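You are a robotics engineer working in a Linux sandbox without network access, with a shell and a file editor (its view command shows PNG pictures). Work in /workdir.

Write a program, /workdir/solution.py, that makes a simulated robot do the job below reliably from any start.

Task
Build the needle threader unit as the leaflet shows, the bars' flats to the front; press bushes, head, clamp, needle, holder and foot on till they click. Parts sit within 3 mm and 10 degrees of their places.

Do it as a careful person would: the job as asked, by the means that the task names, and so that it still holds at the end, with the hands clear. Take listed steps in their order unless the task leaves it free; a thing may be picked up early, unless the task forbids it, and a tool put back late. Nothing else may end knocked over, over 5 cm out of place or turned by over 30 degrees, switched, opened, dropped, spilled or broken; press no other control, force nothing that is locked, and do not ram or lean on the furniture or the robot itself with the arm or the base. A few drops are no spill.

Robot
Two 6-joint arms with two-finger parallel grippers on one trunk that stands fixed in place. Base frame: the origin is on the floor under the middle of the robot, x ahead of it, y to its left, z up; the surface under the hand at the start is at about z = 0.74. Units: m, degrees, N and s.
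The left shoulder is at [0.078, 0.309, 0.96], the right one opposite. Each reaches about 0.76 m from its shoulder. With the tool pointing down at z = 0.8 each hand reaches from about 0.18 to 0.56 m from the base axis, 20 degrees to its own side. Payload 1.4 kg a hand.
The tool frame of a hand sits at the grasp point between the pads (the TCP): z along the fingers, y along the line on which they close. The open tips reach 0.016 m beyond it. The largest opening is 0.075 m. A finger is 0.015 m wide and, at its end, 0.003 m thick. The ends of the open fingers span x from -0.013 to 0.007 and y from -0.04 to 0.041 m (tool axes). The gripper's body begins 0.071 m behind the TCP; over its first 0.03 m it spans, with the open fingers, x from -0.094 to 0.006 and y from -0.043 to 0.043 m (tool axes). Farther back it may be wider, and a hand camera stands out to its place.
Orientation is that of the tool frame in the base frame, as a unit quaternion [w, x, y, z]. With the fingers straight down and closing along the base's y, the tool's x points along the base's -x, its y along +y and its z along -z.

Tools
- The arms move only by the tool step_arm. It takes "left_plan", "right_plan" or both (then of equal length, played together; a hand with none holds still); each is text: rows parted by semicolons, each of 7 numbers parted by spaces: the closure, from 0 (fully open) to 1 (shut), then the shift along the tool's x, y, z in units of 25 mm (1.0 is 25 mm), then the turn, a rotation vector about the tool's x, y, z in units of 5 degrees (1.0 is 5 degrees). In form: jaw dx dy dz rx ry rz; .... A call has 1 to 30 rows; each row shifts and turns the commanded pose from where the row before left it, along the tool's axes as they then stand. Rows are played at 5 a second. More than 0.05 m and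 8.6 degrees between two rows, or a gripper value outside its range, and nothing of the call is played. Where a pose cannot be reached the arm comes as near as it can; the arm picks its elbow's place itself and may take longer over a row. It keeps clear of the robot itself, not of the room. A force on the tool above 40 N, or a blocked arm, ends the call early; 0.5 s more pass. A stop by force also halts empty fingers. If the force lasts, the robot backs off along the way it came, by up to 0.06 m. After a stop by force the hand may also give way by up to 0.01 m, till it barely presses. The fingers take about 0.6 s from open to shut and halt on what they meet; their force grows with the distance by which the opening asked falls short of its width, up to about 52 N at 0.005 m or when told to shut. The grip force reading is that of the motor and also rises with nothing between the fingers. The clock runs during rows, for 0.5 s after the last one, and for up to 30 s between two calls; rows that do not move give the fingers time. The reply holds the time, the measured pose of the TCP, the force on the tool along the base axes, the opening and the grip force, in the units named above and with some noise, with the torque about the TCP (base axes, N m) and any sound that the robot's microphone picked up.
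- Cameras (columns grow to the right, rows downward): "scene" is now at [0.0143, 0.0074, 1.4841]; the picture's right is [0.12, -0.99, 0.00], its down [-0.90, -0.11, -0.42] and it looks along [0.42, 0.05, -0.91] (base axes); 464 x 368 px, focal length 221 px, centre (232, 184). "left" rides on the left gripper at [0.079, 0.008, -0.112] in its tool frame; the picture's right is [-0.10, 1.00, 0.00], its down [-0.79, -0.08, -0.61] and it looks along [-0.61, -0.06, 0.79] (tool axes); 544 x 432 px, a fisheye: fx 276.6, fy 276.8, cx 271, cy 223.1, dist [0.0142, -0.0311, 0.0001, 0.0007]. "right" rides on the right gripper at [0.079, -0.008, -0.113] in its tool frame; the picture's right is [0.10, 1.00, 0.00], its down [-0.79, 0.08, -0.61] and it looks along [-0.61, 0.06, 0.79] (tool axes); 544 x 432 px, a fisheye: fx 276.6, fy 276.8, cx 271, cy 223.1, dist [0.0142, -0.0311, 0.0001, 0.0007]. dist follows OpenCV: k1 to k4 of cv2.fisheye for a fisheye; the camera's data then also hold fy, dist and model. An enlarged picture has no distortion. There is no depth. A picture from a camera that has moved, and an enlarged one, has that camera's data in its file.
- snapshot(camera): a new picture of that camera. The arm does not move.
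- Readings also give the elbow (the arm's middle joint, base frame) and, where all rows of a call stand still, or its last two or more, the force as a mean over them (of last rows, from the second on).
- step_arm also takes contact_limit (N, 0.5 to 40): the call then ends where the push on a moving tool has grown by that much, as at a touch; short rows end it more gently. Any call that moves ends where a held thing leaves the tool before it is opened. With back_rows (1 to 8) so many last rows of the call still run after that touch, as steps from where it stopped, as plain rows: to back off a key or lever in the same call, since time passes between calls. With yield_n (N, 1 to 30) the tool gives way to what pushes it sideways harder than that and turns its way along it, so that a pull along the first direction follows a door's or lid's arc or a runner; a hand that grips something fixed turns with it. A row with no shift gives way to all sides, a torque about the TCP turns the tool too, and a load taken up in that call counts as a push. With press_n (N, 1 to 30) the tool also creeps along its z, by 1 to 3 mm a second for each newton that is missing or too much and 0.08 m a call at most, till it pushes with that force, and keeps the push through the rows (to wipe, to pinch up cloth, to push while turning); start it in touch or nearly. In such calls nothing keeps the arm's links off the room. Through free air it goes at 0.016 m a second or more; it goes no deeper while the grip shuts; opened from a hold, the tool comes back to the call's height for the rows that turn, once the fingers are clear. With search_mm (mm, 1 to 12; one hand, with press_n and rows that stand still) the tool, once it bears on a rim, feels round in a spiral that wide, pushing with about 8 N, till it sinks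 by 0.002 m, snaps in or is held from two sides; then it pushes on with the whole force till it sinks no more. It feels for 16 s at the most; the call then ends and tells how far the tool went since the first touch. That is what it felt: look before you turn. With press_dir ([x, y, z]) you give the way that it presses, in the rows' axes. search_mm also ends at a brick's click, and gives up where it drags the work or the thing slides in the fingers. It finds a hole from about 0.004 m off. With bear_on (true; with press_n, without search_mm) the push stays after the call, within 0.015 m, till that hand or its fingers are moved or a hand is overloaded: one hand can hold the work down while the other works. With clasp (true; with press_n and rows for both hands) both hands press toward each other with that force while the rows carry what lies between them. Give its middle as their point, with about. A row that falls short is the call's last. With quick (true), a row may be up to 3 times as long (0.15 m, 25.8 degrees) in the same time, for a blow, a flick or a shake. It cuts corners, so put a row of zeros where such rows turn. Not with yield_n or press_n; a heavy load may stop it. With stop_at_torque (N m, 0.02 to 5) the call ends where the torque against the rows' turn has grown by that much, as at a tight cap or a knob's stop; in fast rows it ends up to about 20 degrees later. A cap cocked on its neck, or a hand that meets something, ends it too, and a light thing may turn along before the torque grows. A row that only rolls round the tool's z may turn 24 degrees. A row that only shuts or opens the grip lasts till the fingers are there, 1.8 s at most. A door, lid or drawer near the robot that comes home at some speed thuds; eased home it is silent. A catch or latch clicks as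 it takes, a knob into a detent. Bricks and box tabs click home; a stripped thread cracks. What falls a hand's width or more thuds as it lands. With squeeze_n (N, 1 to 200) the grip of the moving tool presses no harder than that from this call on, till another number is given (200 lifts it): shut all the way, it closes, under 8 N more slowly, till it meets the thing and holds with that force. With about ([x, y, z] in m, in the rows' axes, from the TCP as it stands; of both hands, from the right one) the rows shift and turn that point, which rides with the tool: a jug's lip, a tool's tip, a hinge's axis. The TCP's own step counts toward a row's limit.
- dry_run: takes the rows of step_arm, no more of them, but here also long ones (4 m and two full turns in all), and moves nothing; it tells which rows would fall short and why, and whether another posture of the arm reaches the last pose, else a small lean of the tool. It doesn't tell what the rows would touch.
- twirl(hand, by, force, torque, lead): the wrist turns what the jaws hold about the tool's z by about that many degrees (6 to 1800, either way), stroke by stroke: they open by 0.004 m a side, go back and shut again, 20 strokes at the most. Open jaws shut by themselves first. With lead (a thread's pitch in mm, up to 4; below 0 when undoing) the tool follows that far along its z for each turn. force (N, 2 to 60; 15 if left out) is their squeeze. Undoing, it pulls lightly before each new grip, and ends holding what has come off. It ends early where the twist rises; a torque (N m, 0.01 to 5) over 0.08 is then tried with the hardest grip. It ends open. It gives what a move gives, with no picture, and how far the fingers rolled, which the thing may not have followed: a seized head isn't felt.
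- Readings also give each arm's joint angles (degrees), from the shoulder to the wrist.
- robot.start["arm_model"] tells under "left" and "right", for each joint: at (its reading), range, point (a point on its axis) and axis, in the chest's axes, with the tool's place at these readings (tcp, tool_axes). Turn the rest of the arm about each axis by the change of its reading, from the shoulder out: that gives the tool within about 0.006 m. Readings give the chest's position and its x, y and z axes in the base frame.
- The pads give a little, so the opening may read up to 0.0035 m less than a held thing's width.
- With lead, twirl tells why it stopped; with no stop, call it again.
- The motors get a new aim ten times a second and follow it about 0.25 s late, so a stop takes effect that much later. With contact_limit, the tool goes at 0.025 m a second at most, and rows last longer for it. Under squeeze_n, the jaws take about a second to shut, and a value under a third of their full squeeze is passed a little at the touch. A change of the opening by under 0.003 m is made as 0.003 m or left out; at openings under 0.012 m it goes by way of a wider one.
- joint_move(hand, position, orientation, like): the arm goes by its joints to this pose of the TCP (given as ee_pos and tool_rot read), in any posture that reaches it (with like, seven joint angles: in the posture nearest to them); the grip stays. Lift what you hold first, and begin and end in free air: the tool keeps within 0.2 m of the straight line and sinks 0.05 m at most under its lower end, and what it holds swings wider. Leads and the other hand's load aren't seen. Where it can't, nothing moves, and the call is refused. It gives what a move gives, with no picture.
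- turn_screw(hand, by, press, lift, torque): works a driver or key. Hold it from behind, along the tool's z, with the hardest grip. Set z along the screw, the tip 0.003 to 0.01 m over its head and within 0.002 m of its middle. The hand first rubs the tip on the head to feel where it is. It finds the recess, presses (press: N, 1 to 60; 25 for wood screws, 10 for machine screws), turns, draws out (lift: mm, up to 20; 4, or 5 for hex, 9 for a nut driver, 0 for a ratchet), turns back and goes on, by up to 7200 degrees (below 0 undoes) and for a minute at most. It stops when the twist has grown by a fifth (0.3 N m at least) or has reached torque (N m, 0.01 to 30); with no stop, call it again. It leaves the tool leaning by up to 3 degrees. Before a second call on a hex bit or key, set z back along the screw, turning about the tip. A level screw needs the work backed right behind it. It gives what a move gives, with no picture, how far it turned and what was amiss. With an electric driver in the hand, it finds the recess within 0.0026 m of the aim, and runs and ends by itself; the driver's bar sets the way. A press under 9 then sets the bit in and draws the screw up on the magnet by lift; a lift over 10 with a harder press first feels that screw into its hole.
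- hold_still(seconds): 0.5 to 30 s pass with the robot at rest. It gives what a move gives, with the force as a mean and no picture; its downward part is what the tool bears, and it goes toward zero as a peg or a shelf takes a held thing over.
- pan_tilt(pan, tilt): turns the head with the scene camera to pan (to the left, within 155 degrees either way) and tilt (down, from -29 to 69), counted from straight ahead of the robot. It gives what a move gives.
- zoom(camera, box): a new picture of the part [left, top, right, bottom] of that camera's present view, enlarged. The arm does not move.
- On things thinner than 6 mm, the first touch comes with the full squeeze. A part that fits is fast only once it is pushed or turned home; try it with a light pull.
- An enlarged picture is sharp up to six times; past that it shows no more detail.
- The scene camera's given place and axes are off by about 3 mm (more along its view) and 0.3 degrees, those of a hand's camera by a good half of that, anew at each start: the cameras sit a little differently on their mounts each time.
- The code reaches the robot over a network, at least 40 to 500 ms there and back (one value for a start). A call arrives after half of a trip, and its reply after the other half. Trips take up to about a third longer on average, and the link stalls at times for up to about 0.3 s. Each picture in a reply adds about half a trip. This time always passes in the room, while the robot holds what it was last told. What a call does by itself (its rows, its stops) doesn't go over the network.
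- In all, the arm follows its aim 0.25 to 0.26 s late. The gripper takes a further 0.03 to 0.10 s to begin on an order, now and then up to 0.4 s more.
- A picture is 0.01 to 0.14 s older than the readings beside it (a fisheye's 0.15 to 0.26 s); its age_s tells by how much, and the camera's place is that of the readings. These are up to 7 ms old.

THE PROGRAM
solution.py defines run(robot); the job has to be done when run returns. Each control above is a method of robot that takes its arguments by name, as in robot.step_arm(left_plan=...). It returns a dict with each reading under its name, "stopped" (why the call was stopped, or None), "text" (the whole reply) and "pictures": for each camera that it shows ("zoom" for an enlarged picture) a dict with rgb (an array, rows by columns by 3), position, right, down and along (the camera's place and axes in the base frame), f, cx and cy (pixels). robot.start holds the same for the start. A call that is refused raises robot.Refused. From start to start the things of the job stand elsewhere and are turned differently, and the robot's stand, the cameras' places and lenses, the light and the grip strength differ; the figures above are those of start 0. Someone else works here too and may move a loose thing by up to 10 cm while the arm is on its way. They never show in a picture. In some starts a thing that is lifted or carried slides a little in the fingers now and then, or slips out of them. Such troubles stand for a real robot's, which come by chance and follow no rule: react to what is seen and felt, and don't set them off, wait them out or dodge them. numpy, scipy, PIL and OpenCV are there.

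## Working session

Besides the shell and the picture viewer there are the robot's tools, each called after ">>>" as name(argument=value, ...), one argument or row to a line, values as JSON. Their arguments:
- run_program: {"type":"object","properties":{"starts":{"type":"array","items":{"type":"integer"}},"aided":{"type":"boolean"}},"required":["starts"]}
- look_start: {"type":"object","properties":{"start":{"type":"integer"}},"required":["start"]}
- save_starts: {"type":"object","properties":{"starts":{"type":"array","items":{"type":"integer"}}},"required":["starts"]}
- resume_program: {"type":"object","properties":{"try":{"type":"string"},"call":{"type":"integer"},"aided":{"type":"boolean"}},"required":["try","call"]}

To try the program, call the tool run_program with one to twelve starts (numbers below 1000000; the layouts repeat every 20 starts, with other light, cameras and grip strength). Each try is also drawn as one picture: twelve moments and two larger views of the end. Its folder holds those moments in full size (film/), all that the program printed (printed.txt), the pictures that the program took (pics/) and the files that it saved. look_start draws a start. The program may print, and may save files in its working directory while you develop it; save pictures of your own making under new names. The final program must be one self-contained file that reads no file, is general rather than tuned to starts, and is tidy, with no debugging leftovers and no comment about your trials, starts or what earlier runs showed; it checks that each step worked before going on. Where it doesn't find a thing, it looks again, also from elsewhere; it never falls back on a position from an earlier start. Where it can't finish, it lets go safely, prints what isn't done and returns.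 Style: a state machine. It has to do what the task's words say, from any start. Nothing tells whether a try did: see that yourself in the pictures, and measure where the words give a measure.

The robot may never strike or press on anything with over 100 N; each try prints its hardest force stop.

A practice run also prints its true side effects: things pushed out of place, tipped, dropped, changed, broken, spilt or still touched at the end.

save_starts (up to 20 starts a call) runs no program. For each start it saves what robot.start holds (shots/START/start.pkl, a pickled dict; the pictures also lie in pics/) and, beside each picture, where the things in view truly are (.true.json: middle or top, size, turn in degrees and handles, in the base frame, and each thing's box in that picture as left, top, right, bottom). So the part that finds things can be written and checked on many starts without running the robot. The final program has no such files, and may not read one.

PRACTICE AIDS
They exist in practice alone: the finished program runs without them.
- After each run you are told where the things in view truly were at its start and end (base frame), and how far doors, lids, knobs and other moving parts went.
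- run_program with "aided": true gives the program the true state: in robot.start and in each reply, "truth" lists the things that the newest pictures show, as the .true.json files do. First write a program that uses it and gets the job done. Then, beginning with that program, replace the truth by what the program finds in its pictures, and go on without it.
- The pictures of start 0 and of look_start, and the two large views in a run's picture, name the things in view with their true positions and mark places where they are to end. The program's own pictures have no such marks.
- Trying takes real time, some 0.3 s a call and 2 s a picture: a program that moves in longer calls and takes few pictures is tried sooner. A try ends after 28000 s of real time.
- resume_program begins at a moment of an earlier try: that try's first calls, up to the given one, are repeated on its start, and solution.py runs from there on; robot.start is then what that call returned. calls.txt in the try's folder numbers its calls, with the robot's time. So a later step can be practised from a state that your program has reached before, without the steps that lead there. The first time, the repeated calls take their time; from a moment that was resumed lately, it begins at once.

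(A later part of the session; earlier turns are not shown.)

View /tmp/leaf.png

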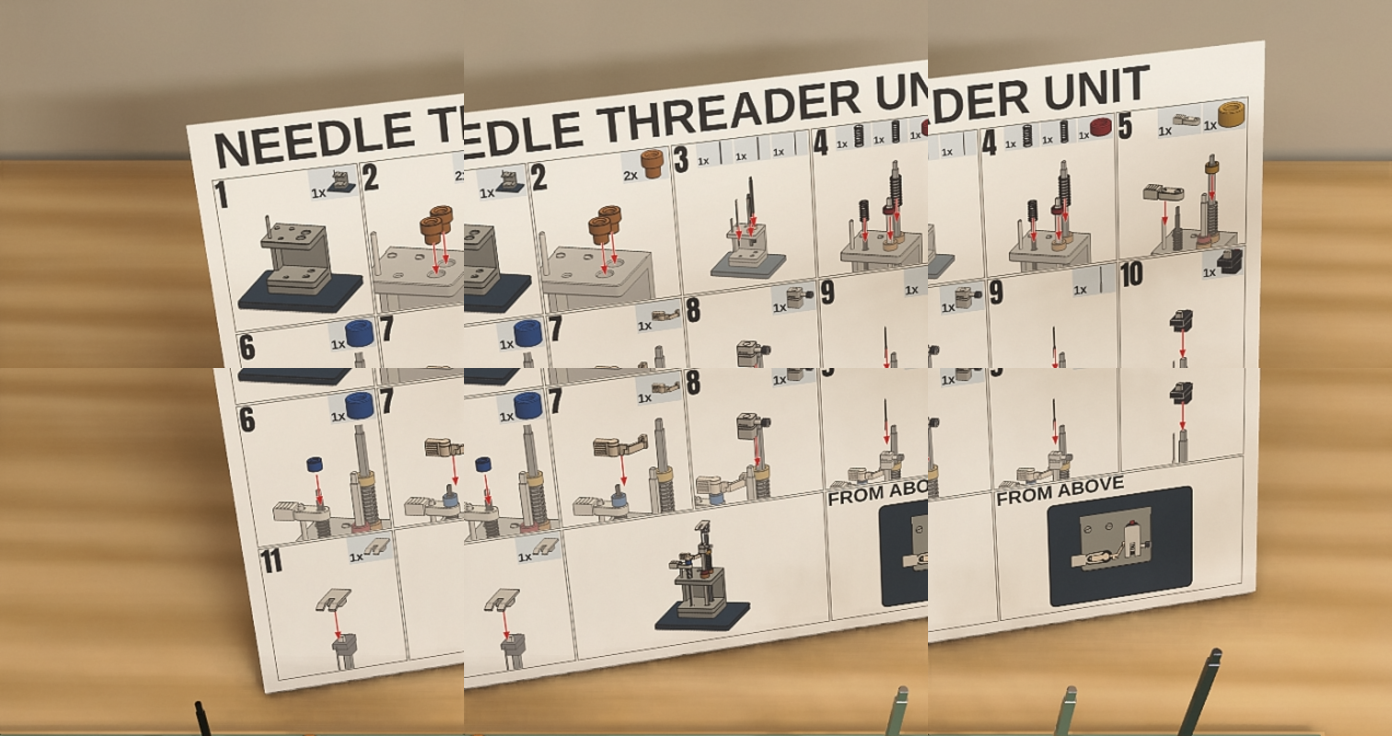

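View /tmp/parts.png

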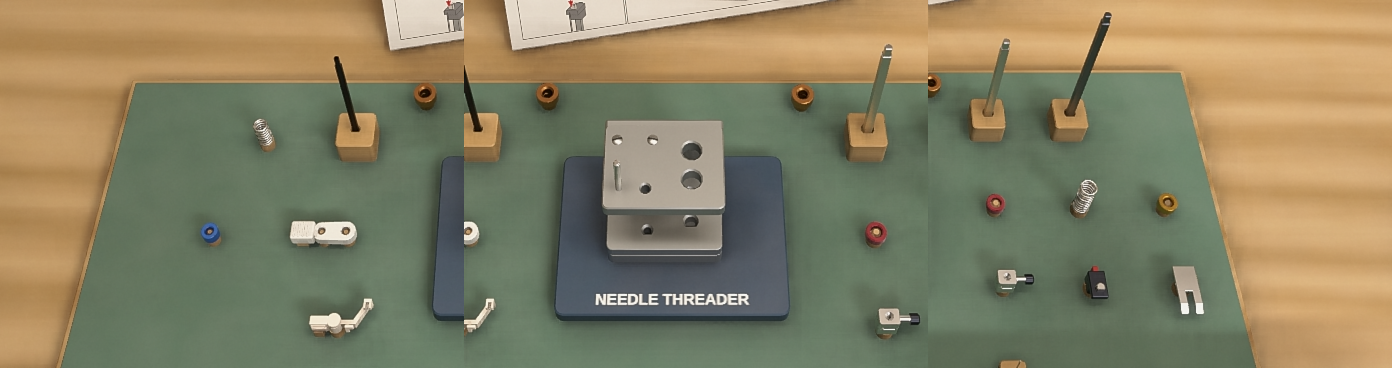

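```bash
cd /workdir; cat > solution.py <<'E'
import numpy as np, time
from PIL import Image
from scipy.spatial.transform import Rotation as Rot
def q2R(q): return Rot.from_quat([q[1],q[2],q[3],q[0]]).as_matrix()
def R2q(R):
    q=Rot.from_matrix(R).as_quat(); return [q[3],q[0],q[1],q[2]]
def run(robot):
    print([a for a in dir(robot) if not a.startswith('__')])
    print(robot.start.get('truth'))
    def show(r,tag):
        print(tag,r['time'],r['stopped'],r['right_ee_pos'],r['right_tool_rot'],r['right_force'],r['right_finger_gap'],list(r['pictures'].keys()),round(time.time()-t0,1))
    t0=time.time()
    r=robot.step_arm(right_plan='0 0 0 0 0 0 0'); show(r,'zero'); print(r['text']); print(r.keys())
    for i in range(3):
        r=robot.step_arm(right_plan='0 0 0 0 0 0 0'); show(r,'zero')
    r=robot.step_arm(right_plan='0 0 1 0 0 0 0;0 0 1 0 0 0 0'); show(r,'y50')
    for i in range(2):
        r=robot.step_arm(right_plan='0 0 0 0 0 0 0'); show(r,'zero')
    for i in range(6):
        r=robot.step_arm(right_plan='0 0 -0.04 0 0 0 0'); show(r,'y-1')
    for i in range(6):
        r=robot.step_arm(right_plan='0 0.04 0 0 0 0 0'); show(r,'x+1')
    for i in range(6):
        r=robot.step_arm(right_plan='0 -0.04 0 0 0 0 0'); show(r,'x-1')
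    r=robot.hold_still(seconds=1); show(r,'hold')
    r=robot.snapshot(camera='right'); print(r.keys(), r.get('truth'))
    r=robot.zoom(camera='right',box=[200,60,340,200]); print(r.keys(), r['text'], {k:v for k,v in r['pictures']['zoom'].items() if k!='rgb'},r['pictures']['zoom']['rgb'].shape)
    r=robot.dry_run(right_plan='0 0 0 4 0 0 0'); print(r['text'])
E
```

```text
(no output)
```

>>> run_program(
  starts=[0],
  aided=true,
)

```text
start 0: the program ran to its end; ended at 23 s after 29 calls; force stops 0; side effects: none; picture: runs/004_start0/film.png
truly, at the start (base frame, m): threader shaft middle [0.42, 0.14, 0.812], turned -90.0 degrees; needle bar middle [0.421, -0.13, 0.818], turned -90.0 degrees; presser bar middle [0.421, -0.195, 0.835], turned -90.0 degrees; oil ring middle [0.35, -0.13, 0.764], turned -90.0 degrees; presser spring middle [0.35, -0.195, 0.778], turned -90.0 degrees; presser collar middle [0.35, -0.26, 0.765], turned -90.0 degrees; return spring middle [0.42, 0.205, 0.772], turned -90.0 degrees; threader lever middle [0.35, 0.155, 0.766], turned -90.0 degrees; stop collar middle [0.35, 0.23, 0.765], turned -90.0 degrees; bronze bush middle [0.452, -0.088, 0.761], turned 123.0 degrees; bronze bush middle [0.453, 0.095, 0.761], turned -6.0 degrees; threader head middle [0.294, 0.136, 0.767], turned -90.0 degrees; needle clamp middle [0.29, -0.136, 0.77], turned -90.0 degrees; foot holder middle [0.288, -0.195, 0.771], turned -90.0 degrees; zigzag foot middle [0.285, -0.26, 0.765], turned -90.0 degrees; head frame middle [0.35, 0.005, 0.818], turned -90.0 degrees
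truly, at the end (base frame, m): threader shaft middle [0.42, 0.14, 0.812], turned -90.0 degrees; needle bar middle [0.421, -0.13, 0.818], turned -90.0 degrees; presser bar middle [0.421, -0.195, 0.835], turned -90.0 degrees; oil ring middle [0.35, -0.13, 0.764], turned -90.0 degrees; presser spring middle [0.35, -0.195, 0.778], turned -90.0 degrees; presser collar middle [0.35, -0.26, 0.765], turned -90.0 degrees; return spring middle [0.42, 0.205, 0.772], turned -90.0 degrees; threader lever middle [0.35, 0.155, 0.766], turned -90.0 degrees; stop collar middle [0.35, 0.23, 0.765], turned -90.0 degrees; bronze bush middle [0.452, -0.088, 0.761], turned 123.0 degrees; bronze bush middle [0.453, 0.095, 0.761], turned -6.0 degrees; threader head middle [0.294, 0.136, 0.767], turned -90.0 degrees; needle clamp middle [0.29, -0.136, 0.77], turned -90.0 degrees; foot holder middle [0.288, -0.195, 0.771], turned -90.0 degrees; zigzag foot middle [0.285, -0.26, 0.765], turned -90.0 degrees; head frame middle [0.35, 0.005, 0.818], turned -90.0 degrees
007, 0.006, 0.13], 'yaw': -90.0, 'tilt': 0, 'foot_top_z': [0.753, 0.883]}, {'name': 'presser bar', 'centre': [0.421, -0.195, 0.835], 'size': [0.007, 0.006, 0.164], 'yaw': -90.0, 'tilt': 0, 'foot_top_z': [0.753, 0.917]}, {'name': 'oil ring', 'centre': [0.35, -0.13, 0.764], 'size': [0.014, 0.014, 0.007], 'yaw': -90.0, 'tilt': 0, 'foot_top_z': [0.761, 0.768]}, {'name': 'presser spring', 'centre': [0.35, -0.195, 0.778], 'size': [0.013, 0.013, 0.034], 'yaw': -90.0, 'tilt': 0, 'foot_top_z': [0.761, 0.795]}, {'name': 'presser collar', 'centre': [0.35, -0.26, 0.765], 'size': [0.014, 0.014, 0.008], 'yaw': -90.0, 'tilt': 0, 'foot_top_z': [0.761, 0.769]}, {'name': 'return spring', 'centre': [0.42, 0.205, 0.772], 'size': [0.01, 0.01, 0.022],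 'yaw': -90.0, 'tilt': 0, 'foot_top_z': [0.761, 0.783]}, {'name': 'threader lever', 'centre': [0.35, 0.155, 0.766], 'size': [0.042, 0.013, 0.01], 'yaw': -90.0, 'tilt': 0, 'foot_top_z': [0.761, 0.771]}, {'name': 'stop collar', 'centre': [0.35, 0.23, 0.765], 'size': [0.011, 0.011, 0.008], 'yaw': -90.0, 'tilt': 0, 'foot_top_z': [0.761, 0.769]}, {'name': 'bronze bush', 'centre': [0.452, -0.088, 0.761], 'size': [0.016, 0.016, 0.017], 'yaw': 123.0, 'tilt': 0, 'foot_top_z': [0.753, 0.77]}, {'name': 'bronze bush', 'centre': [0.453, 0.095, 0.761], 'size': [0.016, 0.016, 0.017], 'yaw': -6.0, 'tilt': 0, 'foot_top_z': [0.753, 0.77]}, {'name': 'threader head', 'centre': [0.294, 0.136, 0.767], 'size': [0.037, 0.018, 0.012], 'yaw': -90.0, 'tilt': 0, 'foot_top_z': [0.761, 0.773]}, {'name': 'needle clamp', 'centre': [0.29, -0.136, 0.77], 'size': [0.026, 0.01, 0.018], 'yaw': -90.0, 'tilt': 0, 'foot_top_z': [0.761, 0.779]}, {'name': 'foot holder', 'centre': [0.288, -0.195, 0.771], 'size': [0.012, 0.022, 0.02], 'yaw': -90.0, 'tilt': 0, 'foot_top_z': [0.761, 0.78]}, {'name': 'zigzag foot', 'centre': [0.285, -0.26, 0.765], 'size': [0.016, 0.033, 0.009], 'yaw': -90.0, 'tilt': 0, 'foot_top_z': [0.761, 0.77]}, {'name': 'head frame', 'centre': [0.35, 0.005, 0.818], 'size': [0.15, 0.11, 0.13], 'yaw': -90.0, 'tilt': 0, 'foot_top_z': [0.753, 0.883]}]
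dict_keys(['stopped', 'text', '3.27 times; it has an f, cx and cy of its own', 'truth', 'pictures']) 3.27 times; it has an f, cx and cy of its own {'position': array([ 0.2134, -0.1223,  1.1009]), 'right': array([-0.1092,  0.9935,  0.0337]), 'down': array([0.7792, 0.0644, 0.6235]), 'along': array([ 0.6172,  0.0943, -0.7811]), 'f': 903.4, 'cx': 275.7, 'cy': 619.5, 'age_s': 0.206} (544, 544, 3)
every row is in reach
```

```bash
cd /workdir; cut -c1-700 runs/004_start0/printed.txt; ls runs/004_start0/pics | head -30; ls runs/004_start0/pics | wc -l
```

```text
['Refused', '_answer', '_n', 'start']
[{'name': 'threader shaft', 'centre': [0.42, 0.14, 0.812], 'size': [0.005, 0.004, 0.118], 'yaw': -90.0, 'tilt': 0, 'foot_top_z': [0.753, 0.87]}, {'name': 'needle bar', 'centre': [0.421, -0.13, 0.818], 'size': [0.007, 0.006, 0.13], 'yaw': -90.0, 'tilt': 0, 'foot_top_z': [0.753, 0.883]}, {'name': 'presser bar', 'centre': [0.421, -0.195, 0.835], 'size': [0.007, 0.006, 0.164], 'yaw': -90.0, 'tilt': 0, 'foot_top_z': [0.753, 0.917]}, {'name': 'oil ring', 'centre': [0.35, -0.13, 0.764], 'size': [0.014, 0.014, 0.007], 'yaw': -90.0, 'tilt': 0, 'foot_top_z': [0.761, 0.768]}, {'name': 'presser spring', 'centre': [0.35, -0.195, 0.778], 'size': [0.013, 0.013, 0.034], 'yaw': -90.0, 'tilt': 0, 'foot_top_z'
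zero 0.8 None [0.2937, -0.1559, 0.9892] [0.002, -0.005, 1.0, 0.013] [0.4, -0.2, 0.6] 0.075 [] 0.6
time: 0.8
left_ee_pos: [0.276, 0.4421, 1.0128]
left_tool_rot: [-0.011, -0.008, 1.0, 0.005]
left_force: [0.3, -0.1, 0.2]
left_mean force: [0.1, -0.35, 0.17]
left_ft_torque: [-0.01, -0.02, 0.01]
left_finger_gap: 0.075
left_grip_force: 0.0
left_joint angles: [-28.2, 6.4, 0.0, 90.6, 83.8, 91.1, -27.3]
left_elbow: [0.104, 0.323, 1.2219]
right_ee_pos: [0.2937, -0.1559, 0.9892]
right_tool_rot: [0.002, -0.005, 1.0, 0.013]
right_force: [0.4, -0.2, 0.6]
right_mean force: [0.04, -0.13, 0.08]
right_ft_torque: [0.01, -0.01, -0.01]
right_finger_gap: 0.075
right_grip_force: 0.0
right_joint angles: [26.8, 8.2, 0.0, 93.7, 77.3, 88.7, 26.2]
right_elbow: [0.111, -0.2741, 1.2209]
right joints allow a turn about the tool's z of: [90.0, -150.0]
chest position: [0.0001, 0.0, 0.9601]
chest axes: [[1.0, 0.0, 0.0], [0.0, 1.0, 0.0], [0.0, 0.0, 1.0]]
head pan, tilt: [7.0, 64.9]
dict_keys(['stopped', 'text', 'time', 'left_ee_pos', 'left_tool_rot', 'left_force', 'left_mean force', 'left_ft_torque', 'left_finger_gap', 'left_grip_force', 'left_joint angles', 'left_elbow', 'right_ee_pos', 'right_tool_rot', 'right_force', 'right_mean force', 'right_ft_torque', 'right_finger_gap', 'right_grip_force', 'right_joint angles', 'right_elbow', "right joints allow a turn about the tool's z of", 'chest position', 'chest axes', 'head pan, tilt', 'truth', 'pictures'])
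zero 1.6 None [0.2937, -0.1559, 0.9892] [0.002, -0.005, 1.0, 0.013] [-0.4, -0.9, 0.0] 0.075 [] 1.2
zero 2.4 None [0.2937, -0.1559, 0.9892] [0.002, -0.005, 1.0, 0.013] [-0.1, 1.0, -0.7] 0.075 [] 1.9
zero 3.2 None [0.2937, -0.1559, 0.9892] [0.002, -0.005, 1.0, 0.013] [0.3, -0.4, -0.9] 0.075 [] 2.6
y50 4.2 None [0.2935, -0.1088, 0.9906] [0.007, -0.015, 1.0, 0.019] [-2.0, -1.0, -1.6] 0.075 [] 3.4
zero 5.0 None [0.2934, -0.1079, 0.9907] [0.007, -0.008, 1.0, 0.019] [-2.5, -2.4, -2.4] 0.075 [] 4.1
zero 5.8 None [0.2934, -0.1078, 0.9908] [0.007, -0.008, 1.0, 0.019] [-1.7, -0.8, -1.7] 0.075 [] 5.2
y-1 6.6 None [0.2935, -0.1078, 0.9908] [0.007, -0.008, 1.0, 0.019] [-2.6, -2.4, -1.4] 0.075 [] 5.8
y-1 7.5 None [0.2936, -0.1078, 0.9909] [0.007, -0.008, 1.0, 0.019] [-1.8, -1.1, 0.1] 0.075 [] 6.5
y-1 8.3 None [0.2938, -0.108, 0.9909] [0.008, -0.008, 1.0, 0.019] [-0.8, -1.3, -1.7] 0.075 [] 7.1
y-1 9.1 None [0.2944, -0.1083, 0.9909] [0.008, -0.007, 1.0, 0.019] [-1.1, 0.1, -1.7] 0.075 [] 7.7
y-1 10.0 None [0.2945, -0.1084, 0.991] [0.008, -0.007, 1.0, 0.019] [0.2, -1.4, -0.9] 0.075 [] 8.4
y-1 10.8 None [0.2949, -0.1088, 0.991] [0.008, -0.006, 1.0, 0.019] [-1.2, -0.4, -1.0] 0.075 [] 9.0
x+1 11.6 None [0.2949, -0.1088, 0.9909] [0.008, -0.006, 1.0, 0.02] [0.4, 0.8, 0.4] 0.075 [] 10.1
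x+1 12.4 None [0.2948, -0.1086, 0.9909] [0.008, -0.006, 1.0, 0.02] [0.7, 0.3, 0.6] 0.075 [] 10.8
x+1 13.3 None [0.2945, -0.1085, 0.9909] [0.008, -0.007, 1.0, 0.019] [0.2, 1.0, 0.2] 0.075 [] 11.6
x+1 14.1 None [0.2942, -0.1082, 0.9909] [0.008, -0.008, 1.0, 0.02] [2.1, 0.6, 1.1] 0.075 [] 12.3
x+1 14.9 None [0.2942, -0.1082, 0.9909] [0.008, -0.008, 1.0, 0.019] [1.8, 1.0, 2.4] 0.075 [] 12.9
x+1 15.7 None [0.2928, -0.1085, 0.9899] [0.006, -0.008, 1.0, 0.019] [1.5, 1.5, 0.9] 0.075 [] 13.6
x-1 16.5 None [0.2929, -0.1087, 0.9899] [0.006, -0.008, 1.0, 0.019] [1.6, 0.6, 1.6] 0.075 [] 14.2
x-1 17.3 None [0.2931, -0.109, 0.9898] [0.006, -0.007, 1.0, 0.019] [1.5, 1.1, 1.7] 0.075 [] 15.4
x-1 18.1 None [0.2933, -0.1096, 0.9899] [0.005, -0.007, 1.0, 0.019] [0.7, 0.9, -0.2] 0.075 [] 16.0
x-1 18.9 None [0.2933, -0.1096, 0.9899] [0.005, -0.007, 1.0, 0.019] [0.3, -0.6, -0.4] 0.075 [] 16.6
x-1 19.7 None [0.2933, -0.1096, 0.9899] [0.005, -0.007, 1.0, 0.019] [0.5, -0.6, -0.2] 0.075 [] 17.1
x-1 20.5 None [0.2935, -0.1098, 0.9899] [0.005, -0.006, 1.0, 0.018] [-1.0, -0.7, -0.8] 0.075 [] 17.7
hold 22.1 None [0.2935, -0.1098, 0.99] [0.005, -0.006, 1.0, 0.018] [-0.8, 0.2, -0.6] 0.075 [] 18.5
dict_keys(['stopped', 'text', 'taken', 'truth', 'pictures']) [{'name': 'threader shaft', 'centre': [0.42, 0.14, 0.812], 'size': [0.005, 0.004, 0.118], 'yaw': -90.0, 'tilt': 0, 'foot_top_z': [0.753, 0.87]}, {'name': 'needle bar', 'centre': [0.421, -0.13, 0.818], 'size': [0.007, 0.006, 0.13], 'yaw': -90.0, 'tilt': 0, 'foot_top_z': [0.753, 0.883]}, {'name': 'presser bar', 'centre': [0.421, -0.195, 0.835], 'size': [0.007, 0.006, 0.164], 'yaw': -90.0, 'tilt': 0, 'foot_top_z': [0.753, 0.917]}, {'name': 'oil ring', 'centre': [0.35, -0.13, 0.764], 'size': [0.014, 0.014, 0.007], 'yaw': -90.0, 'tilt': 0, 'foot_top_z': [0.761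, 0.768]}, {'name': 'presser spring', 'centre': [0.35, -0.195, 0.778], 'size':
dict_keys(['stopped', 'text', '3.27 times; it has an f, cx and cy of its own', 'truth', 'pictures']) 3.27 times; it has an f, cx and cy of its own {'position': array([ 0.2134, -0.1223,  1.1009]), 'right': array([-0.1092,  0.9935,  0.0337]), 'down': array([0.7792, 0.0644, 0.6235]), 'along': array([ 0.6172,  0.0943, -0.7811]), 'f': 903.4, 'cx': 275.7, 'cy': 619.5, 'age_s': 0.206} (544, 544, 3)
every row is in reach
000_left.json
000_left.png
000_right.json
000_right.png
000_scene.json
000_scene.png
031_right.json
031_right.png
032_zoom.json
032_zoom.png
10
```

```bash
mkdir -p /workdir/dev; cd /workdir; cat > dev/lib0.py <<'E'
import numpy as np, time, pickle
from PIL import Image
from scipy.spatial.transform import Rotation as Rot
def q2R(q): return Rot.from_quat([q[1],q[2],q[3],q[0]]).as_matrix()
def R2q(R):
    q=Rot.from_matrix(R).as_quat(); return [float(q[3]),float(q[0]),float(q[1]),float(q[2])]
DOWN=np.diag([-1.,1,-1])
def ori(yaw=0,pitch=0,roll=0):
    # pitch>0: fingers lean forward
    return Rot.from_euler('z',yaw,degrees=True).as_matrix()@Rot.from_euler('y',-pitch,degrees=True).as_matrix()@Rot.from_euler('x',roll,degrees=True).as_matrix()@DOWN
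class Arm:
    def __init__(s,robot,side):
        s.r=robot;s.side=side;s.last=robot.start
        s.p=np.array(robot.start[side+'_ee_pos']);s.R=q2R(robot.start[side+'_tool_rot']);s.jaw=0
    def meas(s): return np.array(s.last[s.side+'_ee_pos']),q2R(s.last[s.side+'_tool_rot'])
    def rows(s,p,R,step=0.03,astep=7):
        n=int(max(1,np.ceil(np.linalg.norm(p-s.p)/step),np.ceil(np.degrees(Rot.from_matrix(s.R.T@R).magnitude())/astep)))
        rv=Rot.from_matrix(s.R.T@R).as_rotvec()/n; dp=(p-s.p)/n
        out=[]
        for i in range(n):
            d=s.R.T@dp
            out.append(' '.join(f'{v:.5f}' for v in [s.jaw,*(d/0.025),*(np.degrees(rv)/5)]))
            s.p=s.p+dp; s.R=s.R@Rot.from_rotvec(rv).as_matrix()
        return out
    def play(s,rows,**kw):
        for i in range(0,len(rows),30):
            s.last=s.r.step_arm(**{s.side+'_plan':';'.join(rows[i:i+30])},**kw)
        return s.last
    def go(s,p,R=None,step=0.03,wait=2,**kw):
        rows=s.rows(np.array(p,float),s.R if R is None else R,step)+[f'{s.jaw} 0 0 0 0 0 0']*wait
        return s.play(rows,**kw)
    def show(s,tag=''):
        r=s.last;k=s.side
        print(tag,r['time'],r['stopped'],'cmd',np.round(s.p,4),'got',r[k+'_ee_pos'],r[k+'_tool_rot'],'F',r[k+'_force'],'gap',r[k+'_finger_gap'],r[k+'_grip_force'],r[k+'_joint angles'])
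def fish(c,P):
    d=np.asarray(P,float)-c['position'];x,y,z=d@c['right'],d@c['down'],d@c['along']
    if 'dist' not in c: return np.array([c['cx']+c['f']*x/z,c['cy']+c['f']*y/z])
    r=np.hypot(x,y);th=np.arctan2(r,z);k=c['dist'];td=th*(1+k[0]*th**2+k[1]*th**4+k[2]*th**6+k[3]*th**8)
    return np.array([c['cx']+c['f']*td*x/r,c['cy']+c['fy']*td*y/r])
E
cat > solution.py <<'E'
import sys; sys.path.insert(0,'/workdir/dev')
from lib0 import *
def run(robot):
    import os; print(os.getcwd())
    R=Arm(robot,'right')
    for y in (-0.12,0.02):
        R.go([0.42,y-0.02,1.04],ori(5,35)); R.show()
        c=robot.snapshot(camera='right')['pictures']['right']
    R.go([0.44,-0.07,1.04],ori(5,50)); R.show()
    c=robot.snapshot(camera='right')['pictures']['right']
E
```

```text
(no output)
```

>>> run_program(
  starts=[0],
)

```text
start 0: the program ran to its end; ended at 6 s after 6 calls; force stops 0; side effects: none; picture: runs/005_start0/film.png
truly, at the start (base frame, m): threader shaft middle [0.42, 0.14, 0.812], turned -90.0 degrees; needle bar middle [0.421, -0.13, 0.818], turned -90.0 degrees; presser bar middle [0.421, -0.195, 0.835], turned -90.0 degrees; oil ring middle [0.35, -0.13, 0.764], turned -90.0 degrees; presser spring middle [0.35, -0.195, 0.778], turned -90.0 degrees; presser collar middle [0.35, -0.26, 0.765], turned -90.0 degrees; return spring middle [0.42, 0.205, 0.772], turned -90.0 degrees; threader lever middle [0.35, 0.155, 0.766], turned -90.0 degrees; stop collar middle [0.35, 0.23, 0.765], turned -90.0 degrees; bronze bush middle [0.452, -0.088, 0.761], turned 123.0 degrees; bronze bush middle [0.453, 0.095, 0.761], turned -6.0 degrees; threader head middle [0.294, 0.136, 0.767], turned -90.0 degrees; needle clamp middle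 [0.29, -0.136, 0.77], turned -90.0 degrees; foot holder middle [0.288, -0.195, 0.771], turned -90.0 degrees; zigzag foot middle [0.285, -0.26, 0.765], turned -90.0 degrees; head frame middle [0.35, 0.005, 0.818], turned -90.0 degrees
truly, at the end (base frame, m): threader shaft middle [0.42, 0.14, 0.812], turned -90.0 degrees; needle bar middle [0.421, -0.13, 0.818], turned -90.0 degrees; presser bar middle [0.421, -0.195, 0.835], turned -90.0 degrees; oil ring middle [0.35, -0.13, 0.764], turned -90.0 degrees; presser spring middle [0.35, -0.195, 0.778], turned -90.0 degrees; presser collar middle [0.35, -0.26, 0.765], turned -90.0 degrees; return spring middle [0.42, 0.205, 0.772], turned -90.0 degrees; threader lever middle [0.35, 0.155, 0.766], turned -90.0 degrees; stop collar middle [0.35, 0.23, 0.765], turned -90.0 degrees; bronze bush middle [0.452, -0.088, 0.761], turned 123.0 degrees; bronze bush middle [0.453, 0.095, 0.761], turned -6.0 degrees; threader head middle [0.294, 0.136, 0.767], turned -90.0 degrees; needle clamp middle [0.29, -0.136, 0.77], turned -90.0 degrees; foot holder middle [0.288, -0.195, 0.771], turned -90.0 degrees; zigzag foot middle [0.285, -0.26, 0.765], turned -90.0 degrees; head frame middle [0.35, 0.005, 0.818], turned -90.0 degrees
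/workdir/runs/005_start0
 2.2 None cmd [ 0.42 -0.14  1.04] got [0.414, -0.1402, 1.0247] [0.27, -0.042, 0.962, 0.014] F [1.4, 0.2, -0.5] gap 0.075 0.1 [26.9, 7.7, 0.0, 88.7, 54.0, 101.0, 19.0]
 4.3 None cmd [ 0.42 -0.    1.04] got [0.4206, 0.0006, 1.0437] [0.303, -0.047, 0.951, 0.028] F [-2.5, -3.6, -2.8] gap 0.075 0.2 [44.0, 27.0, 0.0, 59.8, 63.2, 109.9, 32.9]
 6.1 None cmd [ 0.44 -0.07  1.04] got [0.4369, -0.0643, 1.0308] [0.403, -0.045, 0.914, 0.019] F [2.2, 2.3, 2.4] gap 0.075 0.1 [38.6, 9.0, 0.0, 92.7, 35.7, 113.7, 23.5]
```

```bash
cd /workdir; cat > dev/mont.py <<'E'
import sys,glob
from PIL import Image, ImageDraw
# usage: mont.py out cols size files...
out,cols,size=sys.argv[1],int(sys.argv[2]),int(sys.argv[3]); fs=sys.argv[4:]
ims=[Image.open(f).convert('RGB') for f in fs]
ims=[i.resize((int(i.width*size/max(i.size)),int(i.height*size/max(i.size))),Image.LANCZOS) if max(i.size)!=size else i for i in ims]
W=max(i.width for i in ims);H=max(i.height for i in ims)
M=Image.new('RGB',(W*cols,H*((len(ims)+cols-1)//cols)))
for k,i in enumerate(ims):
    ImageDraw.Draw(i).text((3,3),fs[k].split('/')[-1][:-4],fill=(255,0,255))
    M.paste(i,((k%cols)*W,(k//cols)*H))
M.save(out)
E
python3 dev/mont.py /tmp/m.png 3 544 runs/005_start0/pics/00[2-9]*.png
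```

```text
(no output)
```

View /tmp/m.png

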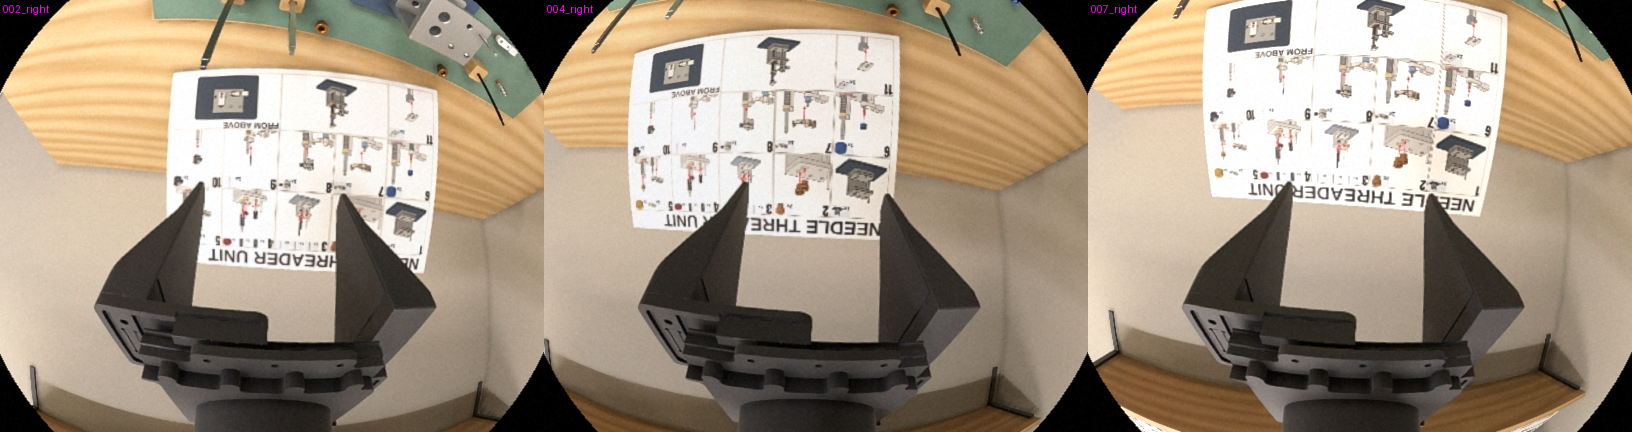

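```bash
cd /workdir; cat > solution.py <<'E'
import sys; sys.path.insert(0,'/workdir/dev')
from lib0 import *
def run(robot):
    R=Arm(robot,'right')
    for y in (-0.12,0.02):
        R.go([0.42,y-0.02,1.04],ori(5,35)); R.show()
    R.go([0.44,-0.07,1.04],ori(5,50)); R.show()
    robot.hold_still(seconds=1)
    c=robot.snapshot(camera='right')['pictures']['right']
    def z(x,y,w=84): robot.zoom(camera='right',box=[x-w//2,max(0,y-w//2),x+w//2,max(0,y-w//2)+w])
    for x,y in ((370,160),(312,155),(255,150),(198,148),(145,142),(385,95),(325,95),(262,90),(200,85),(148,80),(385,35),(288,35),(172,30)): z(x,y,76)
E
```

```text
(no output)
```

>>> run_program(
  starts=[0],
)

```text
start 0: the program ran to its end; ended at 10 s after 18 calls; force stops 0; side effects: none; picture: runs/006_start0/film.png
truly, at the start (base frame, m): threader shaft middle [0.42, 0.14, 0.812], turned -90.0 degrees; needle bar middle [0.421, -0.13, 0.818], turned -90.0 degrees; presser bar middle [0.421, -0.195, 0.835], turned -90.0 degrees; oil ring middle [0.35, -0.13, 0.764], turned -90.0 degrees; presser spring middle [0.35, -0.195, 0.778], turned -90.0 degrees; presser collar middle [0.35, -0.26, 0.765], turned -90.0 degrees; return spring middle [0.42, 0.205, 0.772], turned -90.0 degrees; threader lever middle [0.35, 0.155, 0.766], turned -90.0 degrees; stop collar middle [0.35, 0.23, 0.765], turned -90.0 degrees; bronze bush middle [0.452, -0.088, 0.761], turned 123.0 degrees; bronze bush middle [0.453, 0.095, 0.761], turned -6.0 degrees; threader head middle [0.294, 0.136, 0.767], turned -90.0 degrees; needle clamp middle [0.29, -0.136, 0.77], turned -90.0 degrees; foot holder middle [0.288, -0.195, 0.771], turned -90.0 degrees; zigzag foot middle [0.285, -0.26, 0.765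], turned -90.0 degrees; head frame middle [0.35, 0.005, 0.818], turned -90.0 degrees
truly, at the end (base frame, m): threader shaft middle [0.42, 0.14, 0.812], turned -90.0 degrees; needle bar middle [0.421, -0.13, 0.818], turned -90.0 degrees; presser bar middle [0.421, -0.195, 0.835], turned -90.0 degrees; oil ring middle [0.35, -0.13, 0.764], turned -90.0 degrees; presser spring middle [0.35, -0.195, 0.778], turned -90.0 degrees; presser collar middle [0.35, -0.26, 0.765], turned -90.0 degrees; return spring middle [0.42, 0.205, 0.772], turned -90.0 degrees; threader lever middle [0.35, 0.155, 0.766], turned -90.0 degrees; stop collar middle [0.35, 0.23, 0.765], turned -90.0 degrees; bronze bush middle [0.452, -0.088, 0.761], turned 123.0 degrees; bronze bush middle [0.453, 0.095, 0.761], turned -6.0 degrees; threader head middle [0.294, 0.136, 0.767], turned -90.0 degrees; needle clamp middle [0.29, -0.136, 0.77], turned -90.0 degrees; foot holder middle [0.288, -0.195, 0.771], turned -90.0 degrees; zigzag foot middle [0.285, -0.26, 0.765], turned -90.0 degrees; head frame middle [0.35, 0.005, 0.818], turned -90.0 degrees
 2.2 None cmd [ 0.42 -0.14  1.04] got [0.414, -0.1402, 1.0247] [0.27, -0.042, 0.962, 0.014] F [1.4, 0.2, -0.5] gap 0.075 0.1 [26.9, 7.7, 0.0, 88.7, 54.0, 101.0, 19.0]
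 4.2 None cmd [ 0.42 -0.    1.04] got [0.4205, 0.0004, 1.0446] [0.304, -0.046, 0.951, 0.028] F [-2.1, -4.1, -2.8] gap 0.075 0.2 [44.0, 26.8, 0.0, 59.9, 63.1, 109.9, 33.0]
 5.8 None cmd [ 0.44 -0.07  1.04] got [0.4373, -0.0642, 1.0326] [0.405, -0.044, 0.913, 0.021] F [1.7, 1.7, 1.7] gap 0.075 0.1 [38.6, 8.9, 0.0, 92.5, 35.8, 113.7, 23.6]
```

```bash
cd /workdir; d=$(ls -d runs/*/ | tail -1); python3 - <<E
from PIL import Image
import glob
fs=sorted(glob.glob('$d/pics/*zoom.png'))
for k,f in enumerate(fs): Image.open(f).rotate(180).save(f'/tmp/z{k:02d}.png')
E
python3 dev/mont.py /tmp/m1.png 3 544 /tmp/z0[0-5].png; python3 dev/mont.py /tmp/m2.png 4 480 /tmp/z0[6-9].png /tmp/z1[0-2].png
```

```text
(no output)
```

View /tmp/m1.png

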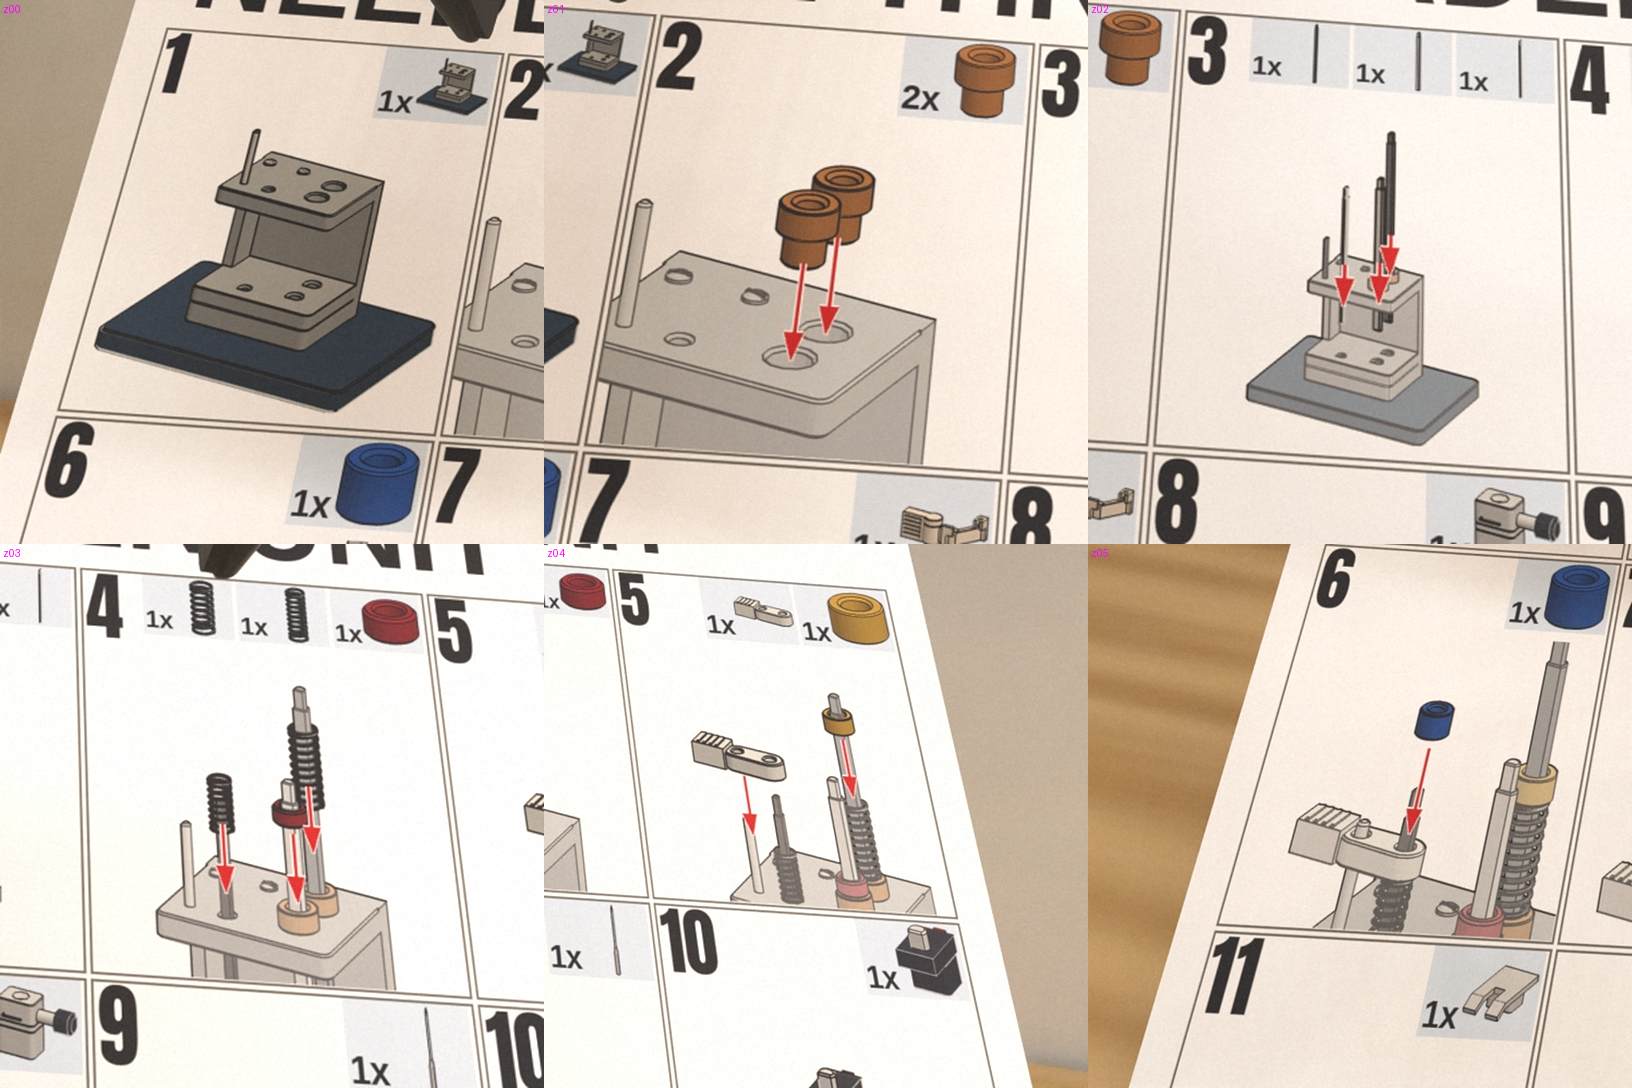

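View /tmp/m2.png

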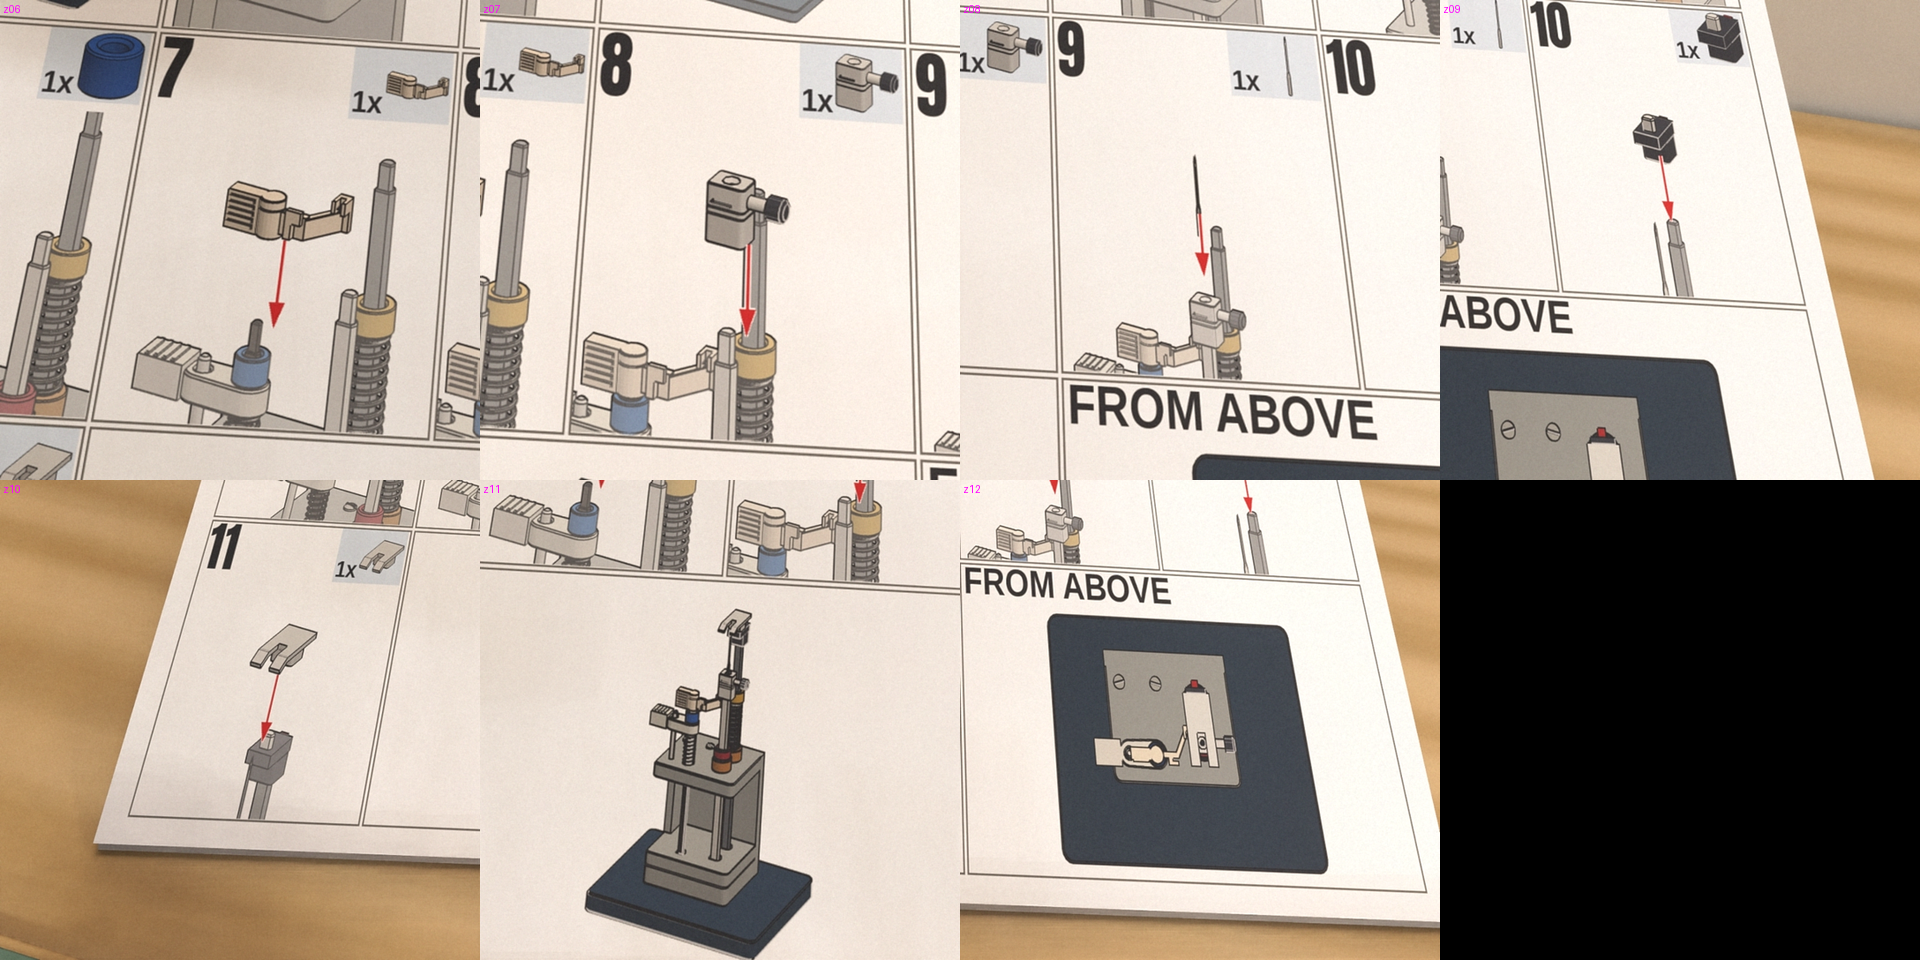

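```bash
cd /workdir; cat > solution.py <<'E'
import sys; sys.path.insert(0,'/workdir/dev')
from lib0 import *
def run(robot):
    R=Arm(robot,'right'); L=Arm(robot,'left')
    log=[]
    def look(A,pts,w=90):
        robot.hold_still(seconds=0.7)
        r=robot.snapshot(camera=A.side); c=r['pictures'][A.side]; log.append(('snap',c,r.get('truth')))
        for P in pts:
            u=fish(c,P); x=int(np.clip(u[0]-w/2,0,544-w)); y=int(np.clip(u[1]-w/2,0,432-w))
            r=robot.zoom(camera=A.side,box=[x,y,x+w,y+w]); log.append(('zoom',r['pictures']['zoom'],r.get('truth')))
    # right side parts from above
    R.go([0.33,-0.2,0.96],ori(0,0)); R.go([0.31,-0.2,0.84],ori(0,0)); R.show()
    look(R,[(0.29,-0.135,0.77),(0.288,-0.195,0.77),(0.285,-0.26,0.765),(0.23,-0.13,0.78),(0.35,-0.13,0.765),(0.35,-0.26,0.765)])
    R.go([0.27,-0.2,0.84],ori(0,35)); R.show()
    look(R,[(0.29,-0.135,0.77),(0.288,-0.195,0.77),(0.285,-0.26,0.765),(0.23,-0.13,0.78),(0.35,-0.13,0.765),(0.35,-0.195,0.775),(0.35,-0.26,0.765),(0.42,-0.13,0.87),(0.42,-0.195,0.905),(0.42,-0.13,0.77)])
    R.go([0.3,-0.2,0.96],ori(0,0)); R.go([0.40,0.0,0.96],ori(0,0));R.go([0.41,0.0,0.925],ori(0,0)); R.show()
    look(R,[(0.35,-0.01,0.85),(0.35,0.025,0.85),(0.42,-0.13,0.87)])
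    R.go([0.40,-0.0,0.97],ori(0,0));R.go([0.25,-0.4,1.0],ori(0,0))
    L.go([0.33,0.2,0.96],ori(0,0)); L.go([0.34,0.17,0.84],ori(0,0)); L.show()
    look(L,[(0.295,0.14,0.767),(0.35,0.155,0.767),(0.35,0.23,0.765),(0.23,0.14,0.76),(0.23,0.19,0.76)])
    L.go([0.27,0.17,0.84],ori(0,35)); L.show()
    look(L,[(0.295,0.14,0.767),(0.35,0.155,0.767),(0.35,0.23,0.765),(0.42,0.205,0.77),(0.42,0.14,0.86),(0.453,0.095,0.76),(0.35,0.02,0.85),(0.35,0.02,0.79)])
    pickle.dump(log,open('log.pkl','wb'))
E
```

```text
(no output)
```

>>> run_program(
  starts=[0],
  aided=true,
)

```text
start 0: the program ran to its end; ended at 35 s after 53 calls; force stops 0; side effects: none; picture: runs/007_start0/film.png
truly, at the start (base frame, m): threader shaft middle [0.42, 0.14, 0.812], turned -90.0 degrees; needle bar middle [0.421, -0.13, 0.818], turned -90.0 degrees; presser bar middle [0.421, -0.195, 0.835], turned -90.0 degrees; oil ring middle [0.35, -0.13, 0.764], turned -90.0 degrees; presser spring middle [0.35, -0.195, 0.778], turned -90.0 degrees; presser collar middle [0.35, -0.26, 0.765], turned -90.0 degrees; return spring middle [0.42, 0.205, 0.772], turned -90.0 degrees; threader lever middle [0.35, 0.155, 0.766], turned -90.0 degrees; stop collar middle [0.35, 0.23, 0.765], turned -90.0 degrees; bronze bush middle [0.452, -0.088, 0.761], turned 123.0 degrees; bronze bush middle [0.453, 0.095, 0.761], turned -6.0 degrees; threader head middle [0.294, 0.136, 0.767], turned -90.0 degrees; needle clamp middle [0.29, -0.136, 0.77], turned -90.0 degrees; foot holder middle [0.288, -0.195, 0.771], turned -90.0 degrees; zigzag foot middle [0.285, -0.26, 0.765], turned -90.0 degrees; head frame middle [0.35, 0.005, 0.818], turned -90.0 degrees
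truly, at the end (base frame, m): threader shaft middle [0.42, 0.14, 0.812], turned -90.0 degrees; needle bar middle [0.421, -0.13, 0.818], turned -90.0 degrees; presser bar middle [0.421, -0.195, 0.835], turned -90.0 degrees; oil ring middle [0.35, -0.13, 0.764], turned -90.0 degrees; presser spring middle [0.35, -0.195, 0.778], turned -90.0 degrees; presser collar middle [0.35, -0.26, 0.765], turned -90.0 degrees; return spring middle [0.42, 0.205, 0.772], turned -90.0 degrees; threader lever middle [0.35, 0.155, 0.766], turned -90.0 degrees; stop collar middle [0.35, 0.23, 0.765], turned -90.0 degrees; bronze bush middle [0.452, -0.088, 0.761], turned 123.0 degrees; bronze bush middle [0.453, 0.095, 0.761], turned -6.0 degrees; threader head middle [0.294, 0.136, 0.767], turned -90.0 degrees; needle clamp middle [0.29, -0.136, 0.77], turned -90.0 degrees; machine needle middle [0.23, -0.13, 0.772], turned -90.0 degrees; foot holder middle [0.288, -0.195, 0.771], turned -90.0 degrees; zigzag foot middle [0.285, -0.26, 0.765], turned -90.0 degrees
 3.6 None cmd [ 0.31 -0.2   0.84] got [0.3117, -0.1989, 0.8482] [0.0, 0.001, 1.0, 0.008] F [1.0, -0.6, 1.3] gap 0.075 0.2 [18.4, 15.9, 0.0, 117.6, 46.2, 89.1, 18.5]
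 7.9 None cmd [ 0.27 -0.2   0.84] got [0.2679, -0.2005, 0.8393] [0.284, -0.009, 0.959, 0.001] F [2.1, 0.4, -1.3] gap 0.075 0.0 [32.8, -17.5, 0.0, 156.2, 12.5, 106.8, 27.4]
 16.2 None cmd [0.41  0.    0.925] got [0.3923, -0.0366, 0.936] [0.01, 0.0, 1.0, -0.003] F [0.8, -0.2, 1.1] gap 0.075 0.1 [35.3, 44.7, 0.0, 52.3, 82.3, 90.9, 35.2]
 28.1 None cmd [0.34 0.17 0.84] got [0.3429, 0.1727, 0.848] [0.007, 0.004, 1.0, 0.002] F [0.1, 0.7, 1.0] gap 0.075 0.0 [21.6, 23.0, 0.0, 107.6, 48.7, 90.4, 21.1]
 32.2 None cmd [0.27 0.17 0.84] got [0.2679, 0.1696, 0.8376] [0.286, 0.01, 0.958, -0.001] F [2.5, -1.5, 0.0] gap 0.075 0.1 [40.3, -11.8, 0.0, 152.5, 12.4, 110.5, 34.1]
```

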